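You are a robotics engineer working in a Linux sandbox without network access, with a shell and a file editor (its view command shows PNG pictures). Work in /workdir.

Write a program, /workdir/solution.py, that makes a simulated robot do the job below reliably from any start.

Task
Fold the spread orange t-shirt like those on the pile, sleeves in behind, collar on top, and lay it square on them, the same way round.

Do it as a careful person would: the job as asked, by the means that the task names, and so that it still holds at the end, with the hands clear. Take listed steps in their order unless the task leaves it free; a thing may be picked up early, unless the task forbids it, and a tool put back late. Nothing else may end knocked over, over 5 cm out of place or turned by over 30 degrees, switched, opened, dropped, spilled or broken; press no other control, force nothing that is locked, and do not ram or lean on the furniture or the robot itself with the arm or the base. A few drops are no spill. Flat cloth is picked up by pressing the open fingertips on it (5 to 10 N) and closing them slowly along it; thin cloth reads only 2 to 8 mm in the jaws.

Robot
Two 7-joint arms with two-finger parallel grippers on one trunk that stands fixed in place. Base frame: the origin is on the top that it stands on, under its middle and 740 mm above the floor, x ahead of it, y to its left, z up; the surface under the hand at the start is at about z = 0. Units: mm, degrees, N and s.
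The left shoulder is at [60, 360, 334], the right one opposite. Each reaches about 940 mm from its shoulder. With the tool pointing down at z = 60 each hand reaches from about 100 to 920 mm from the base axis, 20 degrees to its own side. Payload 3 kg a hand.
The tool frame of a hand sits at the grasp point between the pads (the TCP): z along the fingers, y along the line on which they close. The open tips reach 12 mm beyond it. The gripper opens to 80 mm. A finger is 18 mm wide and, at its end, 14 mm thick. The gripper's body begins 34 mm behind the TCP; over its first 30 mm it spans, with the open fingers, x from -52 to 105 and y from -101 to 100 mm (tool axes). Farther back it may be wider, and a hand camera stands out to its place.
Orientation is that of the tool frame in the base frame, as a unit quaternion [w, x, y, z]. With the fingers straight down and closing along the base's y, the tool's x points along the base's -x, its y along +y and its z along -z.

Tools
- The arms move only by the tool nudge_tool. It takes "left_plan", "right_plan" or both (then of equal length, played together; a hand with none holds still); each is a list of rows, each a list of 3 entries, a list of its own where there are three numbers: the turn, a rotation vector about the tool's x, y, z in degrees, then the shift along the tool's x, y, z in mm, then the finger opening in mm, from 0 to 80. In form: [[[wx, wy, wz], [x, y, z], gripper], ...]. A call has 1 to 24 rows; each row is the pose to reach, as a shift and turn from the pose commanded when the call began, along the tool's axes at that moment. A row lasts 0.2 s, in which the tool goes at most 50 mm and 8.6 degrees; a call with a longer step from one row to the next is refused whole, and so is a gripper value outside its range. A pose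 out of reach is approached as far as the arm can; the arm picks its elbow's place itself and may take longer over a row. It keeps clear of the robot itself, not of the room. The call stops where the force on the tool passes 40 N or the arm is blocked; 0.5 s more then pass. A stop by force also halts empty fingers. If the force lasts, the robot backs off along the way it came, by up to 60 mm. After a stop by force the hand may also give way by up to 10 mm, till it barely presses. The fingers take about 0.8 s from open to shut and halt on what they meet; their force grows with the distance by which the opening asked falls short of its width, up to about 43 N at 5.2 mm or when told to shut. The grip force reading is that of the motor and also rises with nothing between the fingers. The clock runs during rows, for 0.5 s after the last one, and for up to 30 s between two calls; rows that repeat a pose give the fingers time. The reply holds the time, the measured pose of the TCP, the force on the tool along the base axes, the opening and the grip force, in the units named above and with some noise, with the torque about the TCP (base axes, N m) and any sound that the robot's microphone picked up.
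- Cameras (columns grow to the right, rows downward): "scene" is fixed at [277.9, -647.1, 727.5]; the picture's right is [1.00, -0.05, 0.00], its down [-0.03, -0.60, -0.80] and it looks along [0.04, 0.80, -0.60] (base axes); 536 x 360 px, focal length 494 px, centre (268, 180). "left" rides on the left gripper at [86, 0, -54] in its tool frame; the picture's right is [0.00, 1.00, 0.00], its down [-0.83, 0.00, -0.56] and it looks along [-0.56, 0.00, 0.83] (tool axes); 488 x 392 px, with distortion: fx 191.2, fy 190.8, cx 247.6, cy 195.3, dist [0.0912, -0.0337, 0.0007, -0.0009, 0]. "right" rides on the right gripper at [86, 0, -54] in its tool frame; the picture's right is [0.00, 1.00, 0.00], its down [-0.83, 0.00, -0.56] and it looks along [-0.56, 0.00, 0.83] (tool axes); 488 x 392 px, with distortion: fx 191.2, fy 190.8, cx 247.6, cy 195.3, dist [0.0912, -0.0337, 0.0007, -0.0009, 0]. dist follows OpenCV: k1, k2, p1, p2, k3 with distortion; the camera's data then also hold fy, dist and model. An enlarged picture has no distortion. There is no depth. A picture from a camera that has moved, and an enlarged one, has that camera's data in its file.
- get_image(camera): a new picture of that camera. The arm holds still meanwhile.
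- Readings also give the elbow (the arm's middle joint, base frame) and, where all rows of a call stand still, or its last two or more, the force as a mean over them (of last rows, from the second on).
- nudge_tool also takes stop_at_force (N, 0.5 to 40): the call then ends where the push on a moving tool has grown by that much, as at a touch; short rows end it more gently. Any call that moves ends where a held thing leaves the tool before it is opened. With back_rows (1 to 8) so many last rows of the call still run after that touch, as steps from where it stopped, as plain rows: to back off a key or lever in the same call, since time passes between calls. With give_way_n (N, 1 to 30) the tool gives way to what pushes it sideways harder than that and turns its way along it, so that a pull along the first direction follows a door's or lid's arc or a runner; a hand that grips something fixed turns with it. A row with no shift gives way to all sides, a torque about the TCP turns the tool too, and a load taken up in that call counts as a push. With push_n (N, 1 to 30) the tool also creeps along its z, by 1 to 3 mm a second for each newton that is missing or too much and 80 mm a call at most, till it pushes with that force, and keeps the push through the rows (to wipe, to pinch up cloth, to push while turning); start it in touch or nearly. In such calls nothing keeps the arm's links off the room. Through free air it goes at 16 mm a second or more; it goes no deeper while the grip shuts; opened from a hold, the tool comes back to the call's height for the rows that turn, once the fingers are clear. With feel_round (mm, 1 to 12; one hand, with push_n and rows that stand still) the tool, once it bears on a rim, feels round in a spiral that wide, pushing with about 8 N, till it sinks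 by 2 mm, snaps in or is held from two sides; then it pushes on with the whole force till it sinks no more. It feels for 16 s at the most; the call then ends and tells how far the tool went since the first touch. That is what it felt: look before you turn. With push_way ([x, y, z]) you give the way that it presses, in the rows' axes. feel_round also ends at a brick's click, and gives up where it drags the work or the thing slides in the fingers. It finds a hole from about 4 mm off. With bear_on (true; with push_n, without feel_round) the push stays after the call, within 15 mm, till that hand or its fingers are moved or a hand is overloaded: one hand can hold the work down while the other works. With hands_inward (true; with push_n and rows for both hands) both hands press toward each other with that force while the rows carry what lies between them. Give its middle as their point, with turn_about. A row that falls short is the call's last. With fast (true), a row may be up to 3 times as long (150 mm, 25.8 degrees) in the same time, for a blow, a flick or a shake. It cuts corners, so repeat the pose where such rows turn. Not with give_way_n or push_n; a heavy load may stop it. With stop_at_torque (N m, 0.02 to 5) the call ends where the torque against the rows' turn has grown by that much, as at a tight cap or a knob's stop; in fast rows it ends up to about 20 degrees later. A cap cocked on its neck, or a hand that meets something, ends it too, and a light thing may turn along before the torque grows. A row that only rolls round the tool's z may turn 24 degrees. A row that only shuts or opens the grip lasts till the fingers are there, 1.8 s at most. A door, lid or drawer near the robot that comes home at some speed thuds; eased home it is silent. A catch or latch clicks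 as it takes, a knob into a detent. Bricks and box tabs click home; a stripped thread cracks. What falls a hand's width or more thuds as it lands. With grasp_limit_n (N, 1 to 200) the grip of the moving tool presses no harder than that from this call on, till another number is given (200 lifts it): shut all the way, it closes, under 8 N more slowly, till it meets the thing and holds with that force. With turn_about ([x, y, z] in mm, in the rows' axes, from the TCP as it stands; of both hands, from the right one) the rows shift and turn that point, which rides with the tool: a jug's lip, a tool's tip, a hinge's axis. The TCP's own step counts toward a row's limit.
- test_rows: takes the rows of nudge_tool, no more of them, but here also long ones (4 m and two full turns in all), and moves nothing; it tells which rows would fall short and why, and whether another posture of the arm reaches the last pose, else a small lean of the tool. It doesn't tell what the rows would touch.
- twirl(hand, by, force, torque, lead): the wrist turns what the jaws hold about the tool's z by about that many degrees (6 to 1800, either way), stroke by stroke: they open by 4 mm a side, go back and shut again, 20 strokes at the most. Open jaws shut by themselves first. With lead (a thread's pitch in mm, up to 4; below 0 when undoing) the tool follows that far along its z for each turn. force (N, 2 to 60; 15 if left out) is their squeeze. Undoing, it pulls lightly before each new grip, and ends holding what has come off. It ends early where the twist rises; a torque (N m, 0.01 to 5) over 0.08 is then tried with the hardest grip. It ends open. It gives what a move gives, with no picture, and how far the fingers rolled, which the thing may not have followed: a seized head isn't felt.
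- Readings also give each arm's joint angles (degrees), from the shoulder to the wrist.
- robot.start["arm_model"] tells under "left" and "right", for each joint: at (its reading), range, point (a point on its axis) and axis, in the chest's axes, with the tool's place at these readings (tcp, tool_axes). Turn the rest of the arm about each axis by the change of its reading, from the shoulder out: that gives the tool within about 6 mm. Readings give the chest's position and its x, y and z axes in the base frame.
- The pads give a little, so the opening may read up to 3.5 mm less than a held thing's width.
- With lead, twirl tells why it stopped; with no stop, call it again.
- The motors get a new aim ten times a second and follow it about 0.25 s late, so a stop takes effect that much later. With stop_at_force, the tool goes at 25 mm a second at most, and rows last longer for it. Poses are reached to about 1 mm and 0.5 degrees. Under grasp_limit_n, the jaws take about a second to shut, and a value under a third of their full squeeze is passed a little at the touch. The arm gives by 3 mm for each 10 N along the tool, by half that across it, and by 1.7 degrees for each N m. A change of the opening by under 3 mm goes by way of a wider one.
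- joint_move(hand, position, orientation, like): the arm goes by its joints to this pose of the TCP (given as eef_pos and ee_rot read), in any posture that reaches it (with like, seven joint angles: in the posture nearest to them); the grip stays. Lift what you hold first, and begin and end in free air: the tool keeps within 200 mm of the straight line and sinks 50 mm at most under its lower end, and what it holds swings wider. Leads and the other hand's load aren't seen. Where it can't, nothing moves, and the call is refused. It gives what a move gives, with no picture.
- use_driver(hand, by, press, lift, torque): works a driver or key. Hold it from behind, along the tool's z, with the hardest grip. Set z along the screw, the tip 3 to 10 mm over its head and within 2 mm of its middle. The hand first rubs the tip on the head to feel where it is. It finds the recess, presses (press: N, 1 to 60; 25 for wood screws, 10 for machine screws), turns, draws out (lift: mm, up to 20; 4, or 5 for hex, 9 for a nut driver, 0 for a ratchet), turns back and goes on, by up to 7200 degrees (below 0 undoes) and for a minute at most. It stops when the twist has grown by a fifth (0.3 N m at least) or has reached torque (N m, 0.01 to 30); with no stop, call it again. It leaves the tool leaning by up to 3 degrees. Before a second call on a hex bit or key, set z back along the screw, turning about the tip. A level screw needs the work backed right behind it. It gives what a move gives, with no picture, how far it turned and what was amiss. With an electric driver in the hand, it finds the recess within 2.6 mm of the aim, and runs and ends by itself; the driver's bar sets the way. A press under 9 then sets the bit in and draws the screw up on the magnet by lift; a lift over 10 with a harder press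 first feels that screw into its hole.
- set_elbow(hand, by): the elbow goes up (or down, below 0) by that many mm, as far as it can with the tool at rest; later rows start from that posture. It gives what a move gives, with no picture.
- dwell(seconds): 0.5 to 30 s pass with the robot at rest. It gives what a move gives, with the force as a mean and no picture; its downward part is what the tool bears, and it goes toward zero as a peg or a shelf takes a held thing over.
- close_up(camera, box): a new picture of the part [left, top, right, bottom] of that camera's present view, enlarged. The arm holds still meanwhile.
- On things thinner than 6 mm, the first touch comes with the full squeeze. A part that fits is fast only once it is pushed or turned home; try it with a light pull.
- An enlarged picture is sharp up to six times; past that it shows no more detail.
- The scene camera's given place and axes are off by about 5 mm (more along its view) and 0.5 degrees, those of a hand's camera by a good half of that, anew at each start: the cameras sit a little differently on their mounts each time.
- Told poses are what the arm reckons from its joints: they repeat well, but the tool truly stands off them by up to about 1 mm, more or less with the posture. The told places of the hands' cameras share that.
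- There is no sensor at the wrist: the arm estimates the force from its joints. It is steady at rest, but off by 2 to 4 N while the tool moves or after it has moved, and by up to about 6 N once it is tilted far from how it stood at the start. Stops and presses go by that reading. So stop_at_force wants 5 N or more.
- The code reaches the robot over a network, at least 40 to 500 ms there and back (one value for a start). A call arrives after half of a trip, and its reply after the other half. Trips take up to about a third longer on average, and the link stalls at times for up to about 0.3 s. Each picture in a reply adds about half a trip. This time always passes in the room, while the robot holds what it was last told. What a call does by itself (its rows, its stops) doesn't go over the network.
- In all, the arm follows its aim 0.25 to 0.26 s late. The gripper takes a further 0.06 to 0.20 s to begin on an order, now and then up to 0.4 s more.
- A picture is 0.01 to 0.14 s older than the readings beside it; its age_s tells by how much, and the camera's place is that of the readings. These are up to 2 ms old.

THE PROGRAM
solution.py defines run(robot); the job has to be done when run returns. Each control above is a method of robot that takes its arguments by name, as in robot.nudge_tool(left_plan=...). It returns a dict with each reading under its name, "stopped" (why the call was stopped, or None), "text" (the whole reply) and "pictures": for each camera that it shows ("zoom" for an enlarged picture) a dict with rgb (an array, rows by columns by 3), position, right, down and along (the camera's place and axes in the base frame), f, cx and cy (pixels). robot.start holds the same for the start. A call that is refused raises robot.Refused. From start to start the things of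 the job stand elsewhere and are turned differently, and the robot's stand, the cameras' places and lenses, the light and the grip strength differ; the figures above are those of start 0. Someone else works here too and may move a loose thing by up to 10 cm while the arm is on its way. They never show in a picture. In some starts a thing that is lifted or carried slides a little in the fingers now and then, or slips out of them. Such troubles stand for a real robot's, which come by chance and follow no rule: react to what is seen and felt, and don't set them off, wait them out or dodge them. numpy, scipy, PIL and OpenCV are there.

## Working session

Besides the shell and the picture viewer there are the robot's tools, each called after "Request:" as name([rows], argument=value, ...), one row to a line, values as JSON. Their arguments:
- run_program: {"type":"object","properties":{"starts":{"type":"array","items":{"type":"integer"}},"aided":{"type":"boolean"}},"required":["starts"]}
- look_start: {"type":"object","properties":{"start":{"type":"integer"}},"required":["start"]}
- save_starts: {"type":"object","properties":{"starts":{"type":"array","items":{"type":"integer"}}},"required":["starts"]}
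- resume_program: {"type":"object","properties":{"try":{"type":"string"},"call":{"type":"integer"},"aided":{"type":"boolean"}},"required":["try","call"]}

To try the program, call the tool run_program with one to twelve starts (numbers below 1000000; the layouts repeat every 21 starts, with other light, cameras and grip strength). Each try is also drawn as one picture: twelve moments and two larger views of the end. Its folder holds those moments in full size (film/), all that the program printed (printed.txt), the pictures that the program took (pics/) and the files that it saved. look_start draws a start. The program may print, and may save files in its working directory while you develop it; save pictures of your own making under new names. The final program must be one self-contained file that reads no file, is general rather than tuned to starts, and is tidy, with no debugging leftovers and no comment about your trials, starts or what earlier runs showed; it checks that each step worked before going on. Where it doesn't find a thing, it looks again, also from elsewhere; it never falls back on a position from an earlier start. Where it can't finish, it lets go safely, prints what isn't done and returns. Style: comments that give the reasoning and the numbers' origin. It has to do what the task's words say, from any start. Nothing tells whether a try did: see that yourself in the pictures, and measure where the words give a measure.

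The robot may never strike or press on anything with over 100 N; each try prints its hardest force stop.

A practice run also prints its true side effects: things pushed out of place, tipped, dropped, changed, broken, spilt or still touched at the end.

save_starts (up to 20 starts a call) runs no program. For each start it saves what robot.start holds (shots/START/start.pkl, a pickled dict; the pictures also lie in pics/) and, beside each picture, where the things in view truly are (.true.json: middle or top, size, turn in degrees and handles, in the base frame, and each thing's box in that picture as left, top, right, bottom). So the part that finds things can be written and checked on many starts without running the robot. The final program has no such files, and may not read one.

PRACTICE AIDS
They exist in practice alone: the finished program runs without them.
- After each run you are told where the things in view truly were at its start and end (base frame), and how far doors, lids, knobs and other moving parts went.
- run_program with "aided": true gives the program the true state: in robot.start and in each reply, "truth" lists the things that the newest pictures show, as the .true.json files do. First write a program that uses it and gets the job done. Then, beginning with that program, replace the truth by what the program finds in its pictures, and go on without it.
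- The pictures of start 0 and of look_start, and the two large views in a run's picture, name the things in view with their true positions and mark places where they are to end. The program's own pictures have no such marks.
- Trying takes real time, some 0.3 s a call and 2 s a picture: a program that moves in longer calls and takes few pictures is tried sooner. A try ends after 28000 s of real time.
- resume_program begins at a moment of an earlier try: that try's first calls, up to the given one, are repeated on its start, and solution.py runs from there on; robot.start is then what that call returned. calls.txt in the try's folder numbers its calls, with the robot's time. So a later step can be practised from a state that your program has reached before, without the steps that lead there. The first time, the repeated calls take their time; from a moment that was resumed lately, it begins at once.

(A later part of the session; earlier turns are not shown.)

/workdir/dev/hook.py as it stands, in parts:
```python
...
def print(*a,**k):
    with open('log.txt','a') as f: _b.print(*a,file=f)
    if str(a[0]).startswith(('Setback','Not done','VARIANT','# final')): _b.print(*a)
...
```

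```bash
cd /workdir && ls dev runs | head -100 && wc -l dev/*.py && cat dev/main.py
```

```text
dev:
dry.py
e1.py
e2.py
e3.py
e4.py
e5.py
e6.py
e7.py
e8.py
e9.py
fin.py
geo.py
hook.py
lay.py
lay2.py
lib0.py
m.png
m2.png
main.py
main_v1.py
mont.py
scenes0.png
scenes1.png
t1.py
t2.py
t3.py
var.py
vis0.py
x.py

runs:
002_start1
004_start18
005_start18
006_start18
007_start18
008_start18
009_start18
010_start18
011_start18
012_start18
013_start18
014_start106
014_start118
015_start106
015_start118
015_start122
015_start128
016_start106
016_start118
016_start122
016_start128
016_start131
016_start135
017_start210
017_start211
017_start212
017_start213
018_start315
018_start316
018_start317
018_start318
018_start319
018_start320
018_start321
018_start322
018_start323
018_start324
018_start325
018_start326
019_start327
019_start328
019_start329
019_start330
019_start331
019_start332
019_start333
019_start334
019_start335
019_start336
019_start337
019_start338
020_start331
021_start337
   20 dev/dry.py
   24 dev/e1.py
   32 dev/e2.py
   14 dev/e3.py
   21 dev/e4.py
   18 dev/e5.py
   16 dev/e6.py
   35 dev/e7.py
   23 dev/e8.py
   10 dev/e9.py
   21 dev/fin.py
   29 dev/geo.py
   33 dev/hook.py
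   17 dev/lay.py
   18 dev/lay2.py
   96 dev/lib0.py
  611 dev/main.py
  537 dev/main_v1.py
   14 dev/mont.py
   10 dev/t1.py
   11 dev/t2.py
   19 dev/t3.py
    8 dev/var.py
   25 dev/vis0.py
   14 dev/x.py
 1676 total
"""Folds the spread t-shirt like those on the pile and lays it square on them.

The shirt lies face up and has to end face up, so every fold goes underneath: two
hands pinch up the fold line, lift it till the part beyond it hangs free, and lay it
down so that this part is trapped below. After measuring the pile, the steps are:

  1. draw the shirt to where both hands can reach its fold lines;
  2. fold one side under, then the other, leaving a strip as wide as the pile;
  3. turn the strip on the table (the arms would cross in a half turn in the air);
  4. pick it up across its middle, so that it hangs halved, and lay it on the pile.

A fresh picture decides which step comes next. So each step is checked before the next
one, and is done again if it failed or if someone has moved the shirt.

Units are mm, degrees and N. On a garment, "a" runs toward the collar and "l" to the
left of that. A hand's pose is (x, y, z, yaw, tilt, roll); a station is both hands' poses.
"""

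from dataclasses import dataclass

import cv2
import numpy as np
from scipy.spatial.transform import Rotation
from scipy.stats import theilslopes

HANDS = ("left", "right")
MOST_STEPS = 14      # six are needed; the rest are for doing some of them again

# --- The gripper ---
OPEN = 80
PRESS = 7            # the middle of the 5 to 10 N that pick up cloth
TIPS = 12            # how far the fingertips reach past the TCP
TOUCH_Z = TIPS + 8   # leaves room for the cloth and a little air
HOVER_Z = 110        # clear of raised folds, with the cloth in view of the hand cameras
EMPTY = 1.0          # cloth reads 2 mm or more in the jaws

# --- The cameras ---
LOOK_TILT = 18       # turns the part of the picture that is free of fingers straight down
FREE_ROWS = 0.62     # the share of a hand camera's picture that lies above its fingers
TABLE_VIEW = 610     # camera heights; that part reaches 0.54 of the height to all sides
PILE_VIEW = 420
ORANGE = 0.125       # (R - G) / (R + G + B): half way between the cloth and a grey top
CLOTH_Z = 4          # the edge of cloth that lies on the table
HALF_THICK = 11      # a folded shirt is about 22 mm thick, and widest half way up
MOVED = 18           # three times what a camera is off by
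GRID_X = np.arange(-100, 760, dtype=np.float32)     # the top and a margin, at 1 mm
GRID_Y = np.arange(-520, 760, dtype=np.float32)
GRID_ORIGIN = np.array([GRID_X[0], GRID_Y[0]], float)

# --- Places that suit the arms ---
# The near hand's camera (105 mm out) must pass the robot's post while the hand holds
# the hem, and each hand must keep off the other arm's foot.
HEM_X, HEM_Y = 132, (-35, -15)
TURN_AT = np.array([420.0, -10.0])     # the middle of the turned strip
OVER_TABLE = (340, -30)                # a camera here sees all that both arms reach
OVER_LEFT = (440, 440)                 # and here the left arm's own side
# Out of the other camera's view. A hand that comes within 330 mm of its own shoulder
# makes the elbow swing round, so the left one goes to the hem by way of a gate.
PARKED = {"left": (460, 280, 280, 0, 0, 0), "right": (480, -260, 280, 0, 0, 0)}
GATE = (330, 60, 190, 0, 0, 0)

# --- The folds ---
NEAT = 25            # the task's limit for the size and for each edge
GAP, LEANS, SHIFT, EXTRA, TAPER, NARROW, BITE, LEAST = 152, (13, 23), 9, 0, 0, 0, 76, 5.5


class Trouble(Exception):
    """A step did not work out."""


# ------------------------------------------------------------------------- geometry

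def heading(yaw):
    return np.array([np.cos(np.radians(yaw)), np.sin(np.radians(yaw))])


def near(angle, reference):
    """The same direction, told within half a turn of the reference."""
    return (angle - reference + 180) % 360 + reference - 180


def orientation(yaw, tilt, roll):
    """Fingers down; tilt points them toward the camera's side, roll at right angles to that."""
    return Rotation.from_euler("ZXY", [yaw, roll, 180 + tilt], degrees=True)


def pose(spot, z, yaw=0, tilt=0, roll=0):
    return (*spot, z, yaw, tilt, roll)


@dataclass
class Frame:
    """Axes a and l, flat on the table."""
    origin: np.ndarray
    yaw: float

    def at(self, a, l=0):
        return self.origin + a * heading(self.yaw) + l * heading(self.yaw + 90)

    def local(self, points):
        points = np.asarray(points) - self.origin
        return points @ heading(self.yaw), points @ heading(self.yaw + 90)

    def toward(self, other, share):
        return Frame(self.origin + share * (other.origin - self.origin),
                     self.yaw + share * (other.yaw - self.yaw))


# --------------------------------------------------------------------------- vision

def top_view(picture, z):
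    """How orange the plane at height z looks, and where the picture shows it."""
    def component(axis):
        axis = np.asarray(picture[axis], np.float32)
        x, y, height = np.asarray(picture["position"], np.float32)
        return ((GRID_X - x) * axis[0])[:, None] + (GRID_Y - y) * axis[1] + (z - height) * axis[2]

    depth = np.maximum(component("along"), 1)
    x, y = component("right") / depth, component("down") / depth
    r2 = np.minimum(x * x + y * y, 3)     # the lens model folds back outside the picture
    k1, k2, p1, p2, k3 = picture["dist"]
    radial = 1 + r2 * (k1 + r2 * (k2 + r2 * k3))
    u = picture["f"] * (x * radial + 2 * p1 * x * y + p2 * (r2 + 2 * x * x)) + picture["cx"] - 0.5
    v = picture["fy"] * (y * radial + 2 * p2 * x * y + p1 * (r2 + 2 * y * y)) + picture["cy"] - 0.5
    rgb = picture["rgb"].astype(np.float32)
    seen = (r2 < 3) & (u > 0) & (u < rgb.shape[1] - 1) & (v > 0) & (v < FREE_ROWS * rgb.shape[0])
    rgb = cv2.remap(rgb, u.astype(np.float32), v.astype(np.float32), cv2.INTER_LINEAR)
    score = (rgb[..., 0] - rgb[..., 1]) / (rgb.sum(axis=2) + 20)    # 20 keeps dark grain out
    return cv2.GaussianBlur(score, (0, 0), 1) * seen, seen


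def filled(outline):
    mask = np.zeros((len(GRID_X), len(GRID_Y)), np.uint8)
    cv2.fillPoly(mask, [np.round(outline - GRID_ORIGIN)[:, ::-1].astype(np.int32)], 1)
    return mask


@dataclass
class Garment:
    """An orange patch as seen from above."""
    outline: np.ndarray
    middle: np.ndarray
    logo: np.ndarray      # the middle of the white print on its chest; None if none shows
    whole: bool           # nothing of it is cut off by the picture's edge
    eye: np.ndarray       # where the camera was

    def far_end(self):
        """The bearing from the print to the end that is farthest from it.

        That is the hem, or the collar once the shirt is halved.
        """
        # Most of the outline runs along or across the garment. Taken four times, the
        # bearings of all those pieces agree.
        x, y = (np.roll(self.outline, 20, axis=0) - self.outline).T
        axis = np.degrees(np.angle(np.exp(4j * np.arctan2(y, x)).sum())) / 4
        return max(axis + np.arange(0, 360, 90),
                   key=lambda yaw: Frame(self.logo, yaw).local(self.outline)[0].max())


def nearest(picture, z, spot):
    """The orange patch of a garment's size that lies nearest to a spot, or None."""
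    score, seen = top_view(picture, z)
    rim = cv2.erode(seen.astype(np.uint8), np.ones((5, 5)), borderValue=0) == 0
    found = []
    for contour in cv2.findContours((score > ORANGE).astype(np.uint8), cv2.RETR_EXTERNAL,
                                    cv2.CHAIN_APPROX_NONE)[0]:
        if cv2.contourArea(contour) < 150 ** 2:
            continue
        cells = contour[:, 0, ::-1]
        outline = cells + GRID_ORIGIN
        inside = filled(outline)
        white = np.argwhere((cv2.erode(inside, np.ones((15, 15))) > 0) & (score < ORANGE))
        # Print that reaches a fold can notch the outline, but not its hull.
        hull = cv2.moments(cv2.convexHull(outline.astype(np.float32)))
        found.append(Garment(outline, np.array([hull["m10"], hull["m01"]]) / hull["m00"],
                             white.mean(axis=0) + GRID_ORIGIN if len(white) > 500 else None,
                             not rim[cells[:, 0], cells[:, 1]].any(), picture["position"]))
    found = [garment for garment in found if np.linalg.norm(garment.middle - spot) < 300]
    return min(found, key=lambda garment: np.linalg.norm(garment.middle - spot), default=None)


def outline_height(one, other):
    """The height at which two views of a garment, both taken for z = 0, coincide."""
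    slant = np.subtract(*((view.eye[:2] - view.middle) / view.eye[2] for view in (one, other)))
    return (other.middle - one.middle) @ slant / (slant @ slant)


class Shape:
    """A garment's outline in its own axes, with a = 0 at the end opposite the collar.

    The a axis follows its middle line (along=0.5) or its right edge (0).
    """

    def __init__(self, garment, yaw, along=0.5):
        self.outline, self.logo = garment.outline, garment.logo
        self.frame = Frame(garment.middle, yaw)
        for _ in range(4):
            self._take_edges()
            slope, offset = theilslopes(self.right + along * self.widths, self.stations,
                                        method="joint")[:2]
            self.frame = Frame(self.frame.at(0, offset),
                               self.frame.yaw + np.degrees(np.arctan(slope)))
        self._take_edges()

    def _take_edges(self):
        a, _ = self.frame.local(self.outline)
        self.frame = Frame(self.frame.at(a.min()), self.frame.yaw)
        self.a, self.l = self.frame.local(self.outline)
        self.length = self.a.max()
        # The corners are round, and the shoulders slope over the last 40 mm.
        self.stations = np.linspace(25, self.length - 45, 25)
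        cuts = [self.l[abs(self.a - a) < 1.5] for a in self.stations]
        self.right = np.array([cut.min() for cut in cuts])
        self.left = np.array([cut.max() for cut in cuts])
        self.widths = self.left - self.right
        self.width = np.median(self.widths)

    def ends(self, l):
        """Where a line along the garment enters and leaves it."""
        cut = self.a[abs(self.l - l) < 1.5]
        if not len(cut) or np.ptp(cut) < 0.8 * self.length:
            raise Trouble("a fold line does not run over the whole shirt")
        return cut.min(), cut.max()

    def centre(self):
        return Frame(self.frame.at(self.length / 2, np.median(self.left + self.right) / 2),
                     self.frame.yaw)


def drift(picture, outline, z, region=True):
    """How far a garment has shifted from its outline, judged by the part in view."""
    score, seen = top_view(picture, z)
    votes = np.where(score > ORANGE, 1, -1) * (seen & region)
    reach = 120    # things are moved by 100 mm at the most
    votes = np.pad(votes[::2, ::2].astype(np.float32), reach // 2)
    fit = cv2.matchTemplate(votes, filled(outline)[::2, ::2].astype(np.float32), cv2.TM_CCORR)
    shifts = np.moveaxis(np.indices(fit.shape), 0, -1) * 2 - reach
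    # Where the view cannot tell shifts apart, the shortest one wins.
    fit -= 3 * np.linalg.norm(shifts, axis=2)
    return shifts[np.unravel_index(fit.argmax(), fit.shape)].astype(float)


# ----------------------------------------------------------------------------- arms

class Arms:
    """Both arms, moved together along straight lines between stations."""

    def __init__(self, robot):
        self.robot = robot
        self.now = robot.start
        self.opening = OPEN
        self.trail = []       # the stations passed since cloth was picked up

    def _measured(self, hand):
        w, x, y, z = self.now[hand + "_ee_rot"]
        return np.array(self.now[hand + "_eef_pos"], float), Rotation.from_quat([x, y, z, w])

    def station(self):
        poses = []
        # The left wrist has most of its travel clockwise, the right one anticlockwise.
        for hand, mid_travel in zip(HANDS, (-45, 90)):
            position, rotation = self._measured(hand)
            yaw, roll, tilt = (rotation * orientation(0, 0, 0).inv()).as_euler("ZXY", degrees=True)
            poses.append([*position, near(yaw, mid_travel), tilt, roll])
        return np.array(poses)

    def thinnest_hold(self):
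        return min(self.now[hand + "_width"] for hand in HANDS)

    def _plan(self, hand, poses):
        position, rotation = self._measured(hand)
        back = rotation.inv()
        return [[(back * orientation(*row[3:])).as_rotvec(degrees=True).tolist(),
                 back.apply(row[:3] - position).tolist(), self.opening] for row in poses]

    def _play(self, rows, **options):
        left, right = (self._plan(hand, rows[:, i]) for i, hand in enumerate(HANDS))
        self.now = self.robot.nudge_tool(left_plan=left, right_plan=right, **options)
        misses = rows - self.station()
        distances = np.linalg.norm(misses[..., :3], axis=2).max(axis=1)
        if self.trail:
            self.trail += list(rows[:distances.argmin() + 1])
            if self.thinnest_hold() < EMPTY:
                raise Trouble("the cloth slipped from a hand")
        if self.now["stopped"]:
            raise Trouble(f"a move was stopped: {self.now['stopped']}")
        if distances[-1] > 8 or abs(misses[-1, :, 3:]).max() > 4:
            raise Trouble("a hand fell short of its place")

    def move(self, *stations, step=44, opening=None, **options):
        """Goes through the stations, within the limits of a row (50 mm, 8.6 degrees)."""
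        if opening is not None:
            self.opening = opening
        rows, last = [], self.station()
        for station in stations:
            change = np.asarray(station, float) - last
            count = int(np.ceil(max(np.linalg.norm(change[:, :3], axis=1).max() / step,
                                    np.linalg.norm(change[:, 3:], axis=1).max() / 7.6, 0.1)))
< truncated lines 411-421 >
...ening
        plans = {hand + "_plan": [[[0, 0, 0], [0, 0, 0], opening]] * rows for hand in hands}
        self.now = self.robot.nudge_tool(**plans, **options)

    def rise(self, by):
        self.move(self.station() + (0, 0, by, 0, 0, 0))

    def press(self, hands=HANDS, rows=3):
        """Creeps down till the hands bear on the cloth."""
        for _ in range(4):
            self.stay(self.opening, rows, hands, push_n=PRESS)
            if min(self.now[hand + "_contact_force"][2] for hand in hands) > 0.6 * PRESS:
                return
        raise Trouble("the fingers do not bear on the cloth")

    def pinch(self, least):
        """Picks up a ridge of cloth in each hand; it must read least mm in the jaws."""
        bite = self.opening
        self.press()
        self.stay(0, push_n=PRESS)
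        if self.thinnest_hold() < least:
            self.stay(bite, push_n=PRESS)    # opening under pressure spreads the ridge again
            raise Trouble("a pinch holds too little cloth")
        self.trail = [self.station() + (0, 0, 8, 0, 0, 0)]

    def release(self, opening):
        self.trail = []
        self.stay(opening)

    def let_go(self):
        """Takes held cloth back the way it came, opens the hands and lifts them clear."""
        way_back, self.trail = self.trail[::-1], []
        try:
            if way_back:
                self.move(*way_back)
        finally:
            self.release(max(self.opening, 30))
            if self.station()[:, 2].min() < HOVER_Z:
                self.rise(60)


# -------------------------------------------------------------------------- the job

def looking(spot, height, yaw):
    """The hand's pose that puts its camera (at 86, 0, -54 on the tool) over a spot."""
    camera = orientation(yaw, LOOK_TILT, 0).apply([86, 0, -54])
    return pose(spot - camera[:2], height - camera[2], yaw, LOOK_TILT)


def across(frame, a, z, leans, gap, pitch=0):
    """Both hands on a line across the garment, gap apart, with their cameras outward.

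    The wrists are wider than the gap, so the hands lean away from each other.
    """
    return np.array([pose(frame.at(a, -gap / 2), z, frame.yaw + 90, -leans[0], -pitch),
                     pose(frame.at(a, gap / 2), z, frame.yaw + 270, -leans[1], pitch)])


class Job:
    def __init__(self, robot):
        self.robot = robot
        self.arms = Arms(robot)
        self.camera_fix = {hand: np.zeros(2) for hand in HANDS}    # turns with the hand
        self.seeming_shift = np.zeros(2)
        self.pile = self.pile_rim = self.pile_top = None
        self.left_to_do = "the shirt is not folded"

    # --- Looking ---

    def picture(self, hand):
        return self.robot.get_image(camera=hand)["pictures"][hand]

    def look(self, hand, spot, height, z, yaw=0):
        """Finds the garment nearest to a spot, looking from elsewhere if need be."""
        spot = np.array(spot, float)
        fix = Frame(np.zeros(2), yaw).at(*self.camera_fix[hand])
        for aside in ((0, 0), (0, 0), (60, -100), (-40, 100)):
            self.arms.move([looking(spot + aside, height, yaw) if name == hand else PARKED[name]
                            for name in HANDS], opening=OPEN)
            picture = self.picture(hand)
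            picture = {**picture, "position": np.add(picture["position"], (*fix, 0))}
            garment = nearest(picture, z, spot)
            if garment and garment.whole and garment.logo is not None:
                return garment
            if garment:
                spot = np.clip(garment.middle, (280, spot[1] - 150), (480, spot[1] + 150))
            height = min(height + 60, 640)    # as high as the arms hold a camera here
        raise Trouble("a garment is not to be seen whole, with its print on top")

    def check_unmoved(self, shape):
        """With the hands above the cloth: does it still lie where it was measured?"""
        shift = drift(self.picture("left"), shape.outline, 2 * CLOTH_Z)
        print("# drift", shift)
        # This view is slanted, so thick cloth can seem shifted. A shift that shows
        # again after the shirt was measured afresh is of that kind.
        known, self.seeming_shift = self.seeming_shift, np.zeros(2)
        if min(np.linalg.norm(shift), np.linalg.norm(shift - known)) > MOVED:
            self.seeming_shift = shift
            raise Trouble("the shirt seems to have been moved")

    def calibrate(self, hand, spot, height, z, yaws):
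        """Two views, half a turn apart, miss a garment by as much to opposite sides."""
        first, second = (self.look(hand, spot, height, z, yaw).middle for yaw in yaws)
        error = np.array(Frame(second, yaws[0]).local(first)) / 2
        if np.linalg.norm(error) > MOVED:
            raise Trouble("a garment has been moved")
        self.camera_fix[hand] -= error
        print("#", hand, "camera off by", error.round(1))
        return (first + second) / 2

    def survey(self):
        """Corrects both cameras and measures the pile."""
        self.calibrate("right", OVER_TABLE, TABLE_VIEW, CLOTH_Z, (0, 180))
        spot = self.look("left", OVER_LEFT, PILE_VIEW, 0).middle
        # The outline is taken at the height that the camera itself finds for it, so that
        # the camera's error along its view does not scale the pile.
        self.pile_rim = outline_height(*(self.look("left", spot + (0, aside), PILE_VIEW, 0)
                                         for aside in (-100, 100)))
        if not 0 < self.pile_rim < 150:
            raise Trouble("the pile has been moved")
        spot = self.calibrate("left", spot, PILE_VIEW, self.pile_rim, (90, -90))
        # That error is too much for laying the shirt down, so a light touch finds the top.
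        self.arms.move([pose(spot, self.pile_rim + 60), PARKED["right"]])
        self.arms.press(hands=["left"], rows=8)
        self.pile_top = self.arms.station()[0, 2] - TIPS
        self.arms.rise(60)
        print(f"# rim {self.pile_rim:.1f} top {self.pile_top:.1f}")
        if abs(self.pile_top - HALF_THICK - self.pile_rim) > 2 * MOVED:
            raise Trouble("the pile has been moved")
        self.locate_pile(spot)

    def locate_pile(self, spot):
        garment = self.look("left", spot, PILE_VIEW, self.pile_rim)
        self.pile = Shape(garment, near(garment.far_end(), -180))
        print(f"# pile: {self.pile.length:.0f} x {self.pile.width:.0f} mm, {self.pile_top:.0f} high, "
              f"middle {self.pile.centre().origin.round(1)}, yaw {self.pile.frame.yaw:.1f}")

    # --- Moving the shirt on the table ---

    def draw_into_place(self, shirt, goal):
        """Drags the spread shirt by the end that leads, since pulled cloth stays flat."""
        a = shirt.length - 57 if shirt.frame.origin[0] < HEM_X + 12 else 45
        l = 0.74 * shirt.widths[0] / 2

        def hands(frame, z):
            return [pose(frame.at(a, side * l), height, frame.yaw)
                    for side, height in zip((1, -1), np.broadcast_to(z, 2))]

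        self.arms.move(hands(shirt.frame, HOVER_Z), opening=30)
        self.check_unmoved(shirt)
        self.arms.move(hands(shirt.frame, TOUCH_Z - 2))
        self.arms.press()
        self.arms.move(hands(goal, self.arms.station()[:, 2]), step=12, push_n=5)
        self.arms.rise(60)

    def slide(self, shape, goal):
        """Shifts and turns the folded shirt under pressed, wide open fingers at both ends."""
        start = shape.centre()
        # The hands bear 70 mm inside the ends, and the near one stays clear of the post.
        arm = shape.length / 2 - max(70, HEM_X + 30 - shape.frame.origin[0])
        bulge = 25 * abs(goal.yaw - start.yaw) / 90    # keeps a turning end off the far edge

        def hands(share, z):
            frame, z = start.toward(goal, share), np.broadcast_to(z, 2)
            inward = (bulge * np.sin(np.pi * share), 0)
            return [pose(frame.at(-arm) - inward, z[0], frame.yaw),
                    pose(frame.at(arm) - inward, z[1], frame.yaw + 180)]

        ways_in = [GATE if start.yaw > -45 else PARKED["left"], pose((560, -30), 300, 90)]
        self.arms.move(ways_in, hands(0, HOVER_Z), opening=OPEN)
        self.check_unmoved(shape)
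        self.arms.move(hands(0, TOUCH_Z + 1))
        self.arms.press()
        z = self.arms.station()[:, 2]
        self.arms.move(*[hands(share, z) for share in np.linspace(0, 1, 21)[1:]], push_n=6)
        self.arms.rise(70)

    # --- Folding ---

    def fold_under(self, shape, lines, side, draw_taut):
        """Folds under what lies to one side of a line (its l at the hem and the shoulder)."""
        ends = shape.ends(lines[0])[0] + 15, shape.ends(lines[1])[1] - 16
        flap = (side * (shape.l - lines[1])).max()

        def hands(inward, z, taut=1.5):
            # The near hand is tilted a little, or its wrist would be at its limit.
            return [pose(shape.frame.at(a + out * taut, l - side * inward), z, shape.frame.yaw, tilt)
                    for a, l, out, tilt in zip(ends, lines, (-1, 1), (5, 0))]

        self.arms.move([GATE, pose((560, -60), 300)], hands(0, HOVER_Z, 0), opening=36)
        self.check_unmoved(shape)
        self.arms.move(hands(0, TOUCH_Z - 2, 0))
        self.arms.pinch(least=EMPTY)
        self.arms.move(hands(15, 50), hands(flap - 12, flap + 18), step=25)
        if draw_taut:
            way = [hands(flap - 49, flap - 9), hands(-5, 32), hands(-18, 24)]
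        else:
            way = [hands(flap - 44, flap - 11), hands(5, 36), hands(-3, 28)]
        self.arms.move(*way, step=18)
        self.arms.release(30)
        self.arms.rise(55)

    def pick_up(self, strip):
        leans, gap = LEANS, GAP
        fold = Frame(strip.centre().at(SHIFT), strip.frame.yaw)
        over = across(fold, 0, 130, leans, gap)
        self.arms.move([PARKED["left"], pose(fold.at(0, 110), 300, 110)],
                       [pose(fold.at(-110, -110), 170, 0, -leans[0]), over[1]], over, opening=BITE)
        self.check_unmoved(strip)
        self.arms.move(across(fold, 0, TOUCH_Z + 2, leans, gap))
        self.arms.pinch(least=LEAST)
        gap = np.linalg.norm(np.subtract(*self.arms.station()[:, :2])) + 2
        height = self.pile_top + strip.length / 2 + 24
        first, leans = leans, np.add(leans, EXTRA)
        self.arms.move(across(fold, 0, 60, first, gap), across(fold, 0, height, leans, gap), step=25)
        return fold, leans, gap, height

    def lay_on_pile(self, fold, leans, gap, height):
        pile = self.pile
        start = Frame(pile.frame.at(pile.length - 5), pile.frame.yaw)
        self.arms.move(*[across(fold.toward(start, share), 0, height, leans, gap)
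                         for share in np.linspace(0, 1, 21)[1:]])
        a, _ = start.local(np.stack(np.meshgrid(GRID_X, GRID_Y, indexing="ij"), axis=-1))
        print("# pile drift", drift(self.picture("left"), pile.outline, self.pile_rim, a < -110))
        end = (34, self.pile_top + 31)
        for lean in range(leans[1], 60, 3):
            if self.arms.reaches("right", across(pile.frame, end[0] - 8, end[1], (0, lean), gap)[1]):
                break
        print("# lean", lean)
        last = (leans[0], lean)
        self.arms.move(across(pile.frame, pile.length - 20, height - 40, leans, gap),
                       across(pile.frame, end[0] + 15, end[1] + 11, last, gap),
                       across(pile.frame, *end, last, gap), step=18)
        self.arms.release(50)
        self.arms.move(across(pile.frame, end[0] - 6, end[1] + 70, last, gap))

    def faults(self):
        garment = self.look("left", self.pile.centre().origin, PILE_VIEW, self.pile_rim + 2 * HALF_THICK)
        a, l = self.pile.frame.local(garment.outline)
        shape = Shape(garment, self.pile.frame.yaw)
        print("# final a", a.min().round(), a.max().round(), "l", l.min().round(), l.max().round(), "yaw", round(shape.frame.yaw, 1), shape.widths.round()[::3],
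              "logo", np.round(self.pile.frame.local(garment.logo)), "pile's", np.round(self.pile.frame.local(self.pile.logo)))

    # --- The order of things ---

    def next_step(self):
        """Looks at the shirt and does what its state calls for. True once it is on the pile."""
        garment = self.look("right", OVER_TABLE, TABLE_VIEW, CLOTH_Z)
        yaw, half = near(garment.far_end() + 180, 0), np.ptp(self.pile.l) / 2
        _, l = Frame(garment.logo, yaw).local(garment.outline)
        # A spread sleeve reaches some 160 mm beyond the fold line.
        right_open, left_open = -l.min() > half + 2 * NEAT, l.max() > half + 2 * NEAT
        shape = Shape(garment, yaw, along=0.5 if right_open == left_open else 0)
        hem, yaw = shape.frame.origin, shape.frame.yaw
        print(f"# shirt {right_open} {left_open} {shape.length:.0f} long, hem {hem.round(1)} yaw {yaw:.1f}",
              shape.widths.round()[::3], "logo", np.round(shape.frame.local(shape.logo)))
        if shape.length < 1.8 * self.pile.length or right_open > left_open:
            raise Trouble("the shirt does not lie flat")

        if right_open:
            goal = Frame(np.array([HEM_X, np.clip(hem[1], *HEM_Y)]), 0)
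            if np.linalg.norm(goal.origin - hem) > 12 or abs(yaw) > 3:
                self.draw_into_place(shape, goal)
            else:
                self.fold_under(shape, np.array([8, 2 + TAPER]) + NARROW - half, -1, draw_taut=True)
        elif left_open:
            goal = Frame(np.array([HEM_X + shape.length / 2, HEM_Y[1]]), 0)
            along, aside = goal.local(shape.centre().origin)
            if abs(along) > 20 or abs(aside) > 50 or abs(yaw) > 8:
                self.slide(shape, goal)
            else:
                self.fold_under(shape, 2 * (half - NARROW) - np.array([12, 1 + 2 * TAPER]), 1, draw_taut=False)
        elif abs(shape.widths - self.pile.width).max() > 2 * NEAT:
            raise Trouble("the sides are not folded straight")
        elif np.linalg.norm(shape.centre().origin - TURN_AT) > 30 or abs(yaw + 90) > 8:
            self.slide(shape, Frame(TURN_AT, -90))
        else:
            self.left_to_do = "the shirt is not halved and not on the pile"
            self.locate_pile(self.pile.centre().origin)
            self.lay_on_pile(*self.pick_up(shape))
            return True
        return False

    def run(self):
        for _ in range(MOST_STEPS):
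            try:
                if self.pile is None:
                    self.survey()
                elif self.next_step():
                    return self.faults()
            except (Trouble, self.robot.Refused) as trouble:
                print(f"Setback: {trouble}.")
                self.arms.let_go()
        return self.left_to_do


def run(robot):
    job = Job(robot)
    try:
        faults = job.run()
    except (Trouble, robot.Refused) as trouble:
        faults = f"{job.left_to_do} ({trouble})"
    print(f"Not done: {faults}." if faults else "The shirt lies folded on the pile.")
```

```bash
cd /workdir && sed -n 262,285p dev/main.py; echo ------; cat dev/hook.py; echo -----; cat dev/lay2.py; echo ----; cat dev/x.py; echo ----; cat dev/var.py; echo; cat dev/fin.py; ls runs/020_start331 runs/020_start331/pics runs/021_start337/pics
```

```text
            position, rotation = self._measured(hand)
            yaw, roll, tilt = (rotation * orientation(0, 0, 0).inv()).as_euler("ZXY", degrees=True)
            poses.append([*position, near(yaw, mid_travel), tilt, roll])
        return np.array(poses)

    def thinnest_hold(self):
        return min(self.now[hand + "_width"] for hand in HANDS)

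    def _plan(self, hand, poses):
        position, rotation = self._measured(hand)
        back = rotation.inv()
        return [[(back * orientation(*row[3:])).as_rotvec(degrees=True).tolist(),
                 back.apply(row[:3] - position).tolist(), self.opening] for row in poses]

    def _play(self, rows, **options):
        left, right = (self._plan(hand, rows[:, i]) for i, hand in enumerate(HANDS))
        self.now = self.robot.nudge_tool(left_plan=left, right_plan=right, **options)
        misses = rows - self.station()
        distances = np.linalg.norm(misses[..., :3], axis=2).max(axis=1)
        if self.trail:
            self.trail += list(rows[:distances.argmin() + 1])
            if self.thinnest_hold() < EMPTY:
                raise Trouble("the cloth slipped from a hand")
        if self.now["stopped"]:
------


# ---- development only ----
import time as _time
import builtins as _b
def print(*a,**k):
    with open('log.txt','a') as f: _b.print(*a,file=f)
    if str(a[0]).startswith(('Setback','Not done','VARIANT','# final')): _b.print(*a)
class Spy:
    def __init__(s, robot): s.r = robot; s.start = robot.start; s.Refused = robot.Refused; s.n = 0; s.t0 = _time.time()
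    def __getattr__(s, name):
        f = getattr(s.r, name)
        def g(**k):
            l = f(**k); s.n += 1
            if name == 'nudge_tool':
                print(f"[{s.n}] rows={len(k.get('left_plan') or k.get('right_plan'))} {'P' if 'push_n' in k else ''} t={l['t']} real={_time.time()-s.t0:.0f} {l['stopped'] or ''}",
                      *[f"| {np.round(l[h+'_eef_pos']).astype(int).tolist()} F{l[h+'_contact_force'][2]} w{l[h+'_width']} g{l[h+'_grasp_force']} J{np.round(l[h+'_joint angles']).astype(int).tolist()}" for h in HANDS],
                      *[x for x in l['text'].split('\n') if 'reach' in x or 'sound' in x or 'heard' in x], flush=True)
            elif name in ('get_image', 'close_up'):
                for t in l.get('truth', []):
                    if 'own_corners' in t: print(f'[{s.n}]   truth', k['camera'], *[t[q] for q in ('centre', 'top_z', 'own_corners', 'neck')])
            return l
        return g
_run = run
def run(robot):
    spy = Spy(robot)
    if 'dev_run' in globals(): return dev_run(spy)
    _run(spy)
    spy.close_up(camera='left', box=[150, 10, 350, 240])
    try:
        A=Arms(spy); A.stay(80); l=A.station()[0]
        A.move([l,pose((437,120),200,90,-20)],[l,pose((437,235),112,90,-33)]); spy.close_up(camera='right', box=[114, 180, 374, 262])
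    except Exception as e: print('side view failed',e)
-----
import types
def report(job,tag):
    A=job.arms; r=job.robot
    print('##',tag); job.faults()
    r.close_up(camera='left', box=[150, 10, 350, 240]); l=A.station()[0]
    A.move([l,pose((437,120),200,90,-20)],[l,pose((437,235),112,90,-33)]); z=r.close_up(camera='right', box=[114, 180, 374, 262])
    t=[t for t in z['truth'] if 'own_corners' in t][0]; _b.print(tag,*[t[q] for q in ('centre', 'top_z', 'own_corners', 'neck')])
    A.move([l,pose((437,120),200,90,-20)],[l,PARKED['right']])
def setup(robot):
    job=Job(robot); A=job.arms; A.opening=0; A.trail=[A.station()]
    st=A.station(); yaw=st[0,3]-90; mid=st[:,:2].mean(0)
    fr=Frame(np.array([438.3,447.6])-117.5*heading(-179.3),-179.3)
    job.pile=types.SimpleNamespace(frame=fr,length=235,logo=fr.at(67,8),centre=lambda:Frame(fr.at(117.5),fr.yaw))
    job.pile_top=37.5; job.pile_rim=29
    return job,A,fr,(round(-st[0,4]),round(-st[1,4])),np.linalg.norm(st[0,:2]-st[1,:2]),st[0,2]
def lean_for(A,fr,a,z,gap,first):
    for lean in range(first,60,2):
        if A.reaches('right',across(fr,a,z,(0,lean),gap)[1]): return lean
----
def dev_run(robot):
    job,A,fr,leans,gap,h=setup(robot); top=job.pile_top
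    last=(leans[0],lean_for(A,fr,22,top+33,gap,leans[1]))
    A.move(across(fr,262,h,leans,gap,18),step=12)
    A.move(across(fr,255,h-45,leans,gap,18),across(fr,150,top+150,leans,gap,15),across(fr,75,top+45,last,gap,3),across(fr,28,top+33,last,gap),step=14)
    A.release(50)
    A.move(across(fr,24,top+100,last,gap))
    report(job,'drag')
    # pat the fold with the left hand
    for l in (-65,0,65):
        A.move([pose(fr.at(22,l),top+85,0),PARKED['right']],[pose(fr.at(22,l),top+34,0),PARKED['right']],opening=30)
        A.press(hands=['left'],rows=4)
        A.move([pose(fr.at(22,l),top+85,0),PARKED['right']])
    report(job,'pat')
----
HEMS=[(96.5,-28.5),(52.5,-50),(63.5,-43.5),(118,-55.5),(60,-70),(109.5,-52),(51.5,-47),(106.5,-24),(47.5,-20.5),(43.5,-38.5),(84,-25),(35.5,-25),(95.5,-19.5),(71,-44.5),(48.5,-26),(44.5,-69),(117.5,-38.5),(81,-45),(102,-31.5),(62.5,-19),(52,-44.5)]
_run2=run
def run(robot):
    T=[t for t in robot.start['truth'] if 'own_corners' in t][0]; c=np.array(T['own_corners'])[:2,:2].mean(0)
    lay=int(np.argmin(np.linalg.norm(np.array(HEMS)-c,axis=1)))
    print('VARIANT',lay,VARS.get(lay))
    for k,v in VARS.get(lay,{}).items(): globals()[k]=v
    _run2(robot)

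import sys,glob,cv2,numpy as np
sys.path.insert(0,'/workdir/dev')
from geo import *
from mont import mont
def view(f,z,label=''):
    c=load(f); im=ortho(c,z,(277,597),(286,606),res=1/1.2,grid=False)
    # true pile top outline
    fr=np.radians(1); R=np.array([[np.cos(fr),-np.sin(fr)],[np.sin(fr),np.cos(fr)]])
    P=np.array([[-122,-107.5],[122,-107.5],[122,107.5],[-122,107.5]])@R.T+(437,446)
    q=np.c_[(606-P[:,1])*1.2,(597-P[:,0])*1.2].astype(np.int32)
    cv2.polylines(im,[q],True,(255,0,0),1)
    im=cv2.rotate(im,cv2.ROTATE_180)
    cv2.putText(im,label,(4,16),0,.55,(0,120,0),2)
    return im
if __name__=='__main__':
    ims=[]
    for d in sys.argv[2:]:
        f=sorted(glob.glob(d+'/pics/*_zoom.png'))[:1]
        if not f: f=sorted(glob.glob(d+'/pics/*_left.png'))
        ims.append(view(f[-1],float(sys.argv[1]),d.split('/')[-1]))
    mont(ims,'/workdir/dev/m.png',4 if len(ims)>6 else 3,384)
runs/020_start331:
calls.txt
film
film.png
log.txt
pics
printed.txt
solution.py

runs/020_start331/pics:
103_left.json
103_left.png
118_left.json
118_left.png
119_zoom.json
119_zoom.png
122_zoom.json
122_zoom.png
140_left.json
140_left.png
141_zoom.json
141_zoom.png
143_zoom.json
143_zoom.png

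runs/021_start337/pics:
098_left.json
098_left.png
108_left.json
108_left.png
109_zoom.json
109_zoom.png
111_zoom.json
111_zoom.png
129_left.json
129_left.png
130_zoom.json
130_zoom.png
132_zoom.json
132_zoom.png
```

```bash
cd /workdir && sed -n 285,322p dev/main.py; python3 - <<'E'
import sys; sys.path.insert(0,'dev')
import cv2,numpy as np
fs=['runs/020_start331/pics/119_zoom.png','runs/020_start331/pics/122_zoom.png','runs/021_start337/pics/109_zoom.png','runs/021_start337/pics/111_zoom.png']
ims=[cv2.imread(f) for f in fs]
print([i.shape for i in ims])
def fit(i,w=600): 
    return cv2.resize(i,(w,int(i.shape[0]*w/i.shape[1])))
a=np.vstack([fit(ims[0]),fit(ims[1])]); b=np.vstack([fit(ims[2]),fit(ims[3])])
cv2.imwrite('dev/m2.png',np.hstack([a,b]))
E
```

```text
        if self.now["stopped"]:
            raise Trouble(f"a move was stopped: {self.now['stopped']}")
        if distances[-1] > 8 or abs(misses[-1, :, 3:]).max() > 4:
            raise Trouble("a hand fell short of its place")

    def move(self, *stations, step=44, opening=None, **options):
        """Goes through the stations, within the limits of a row (50 mm, 8.6 degrees)."""
        if opening is not None:
            self.opening = opening
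        rows, last = [], self.station()
        for station in stations:
            change = np.asarray(station, float) - last
            count = int(np.ceil(max(np.linalg.norm(change[:, :3], axis=1).max() / step,
                                    np.linalg.norm(change[:, 3:], axis=1).max() / 7.6, 0.1)))
            rows += [last + change * (i + 1) / count for i in range(count)]
            last = rows[-1]
        for part in np.array_split(np.array(rows), -(-len(rows) // 24)):    # 24 rows a call
            self._play(part, **options)

    def reaches(self, hand, target):
        plan = self._plan(hand, np.array([target]))
        return "every row is in reach" in self.robot.test_rows(**{hand + "_plan": plan})["text"]

    def stay(self, opening, rows=1, hands=HANDS, **options):
        self.opening = opening
        plans = {hand + "_plan": [[[0, 0, 0], [0, 0, 0], opening]] * rows for hand in hands}
        self.now = self.robot.nudge_tool(**plans, **options)

    def rise(self, by):
        self.move(self.station() + (0, 0, by, 0, 0, 0))

    def press(self, hands=HANDS, rows=3):
        """Creeps down till the hands bear on the cloth."""
        for _ in range(4):
            self.stay(self.opening, rows, hands, push_n=PRESS)
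            if min(self.now[hand + "_contact_force"][2] for hand in hands) > 0.6 * PRESS:
                return
        raise Trouble("the fingers do not bear on the cloth")
[(392, 488, 3), (392, 488, 3), (392, 488, 3), (392, 488, 3)]
```

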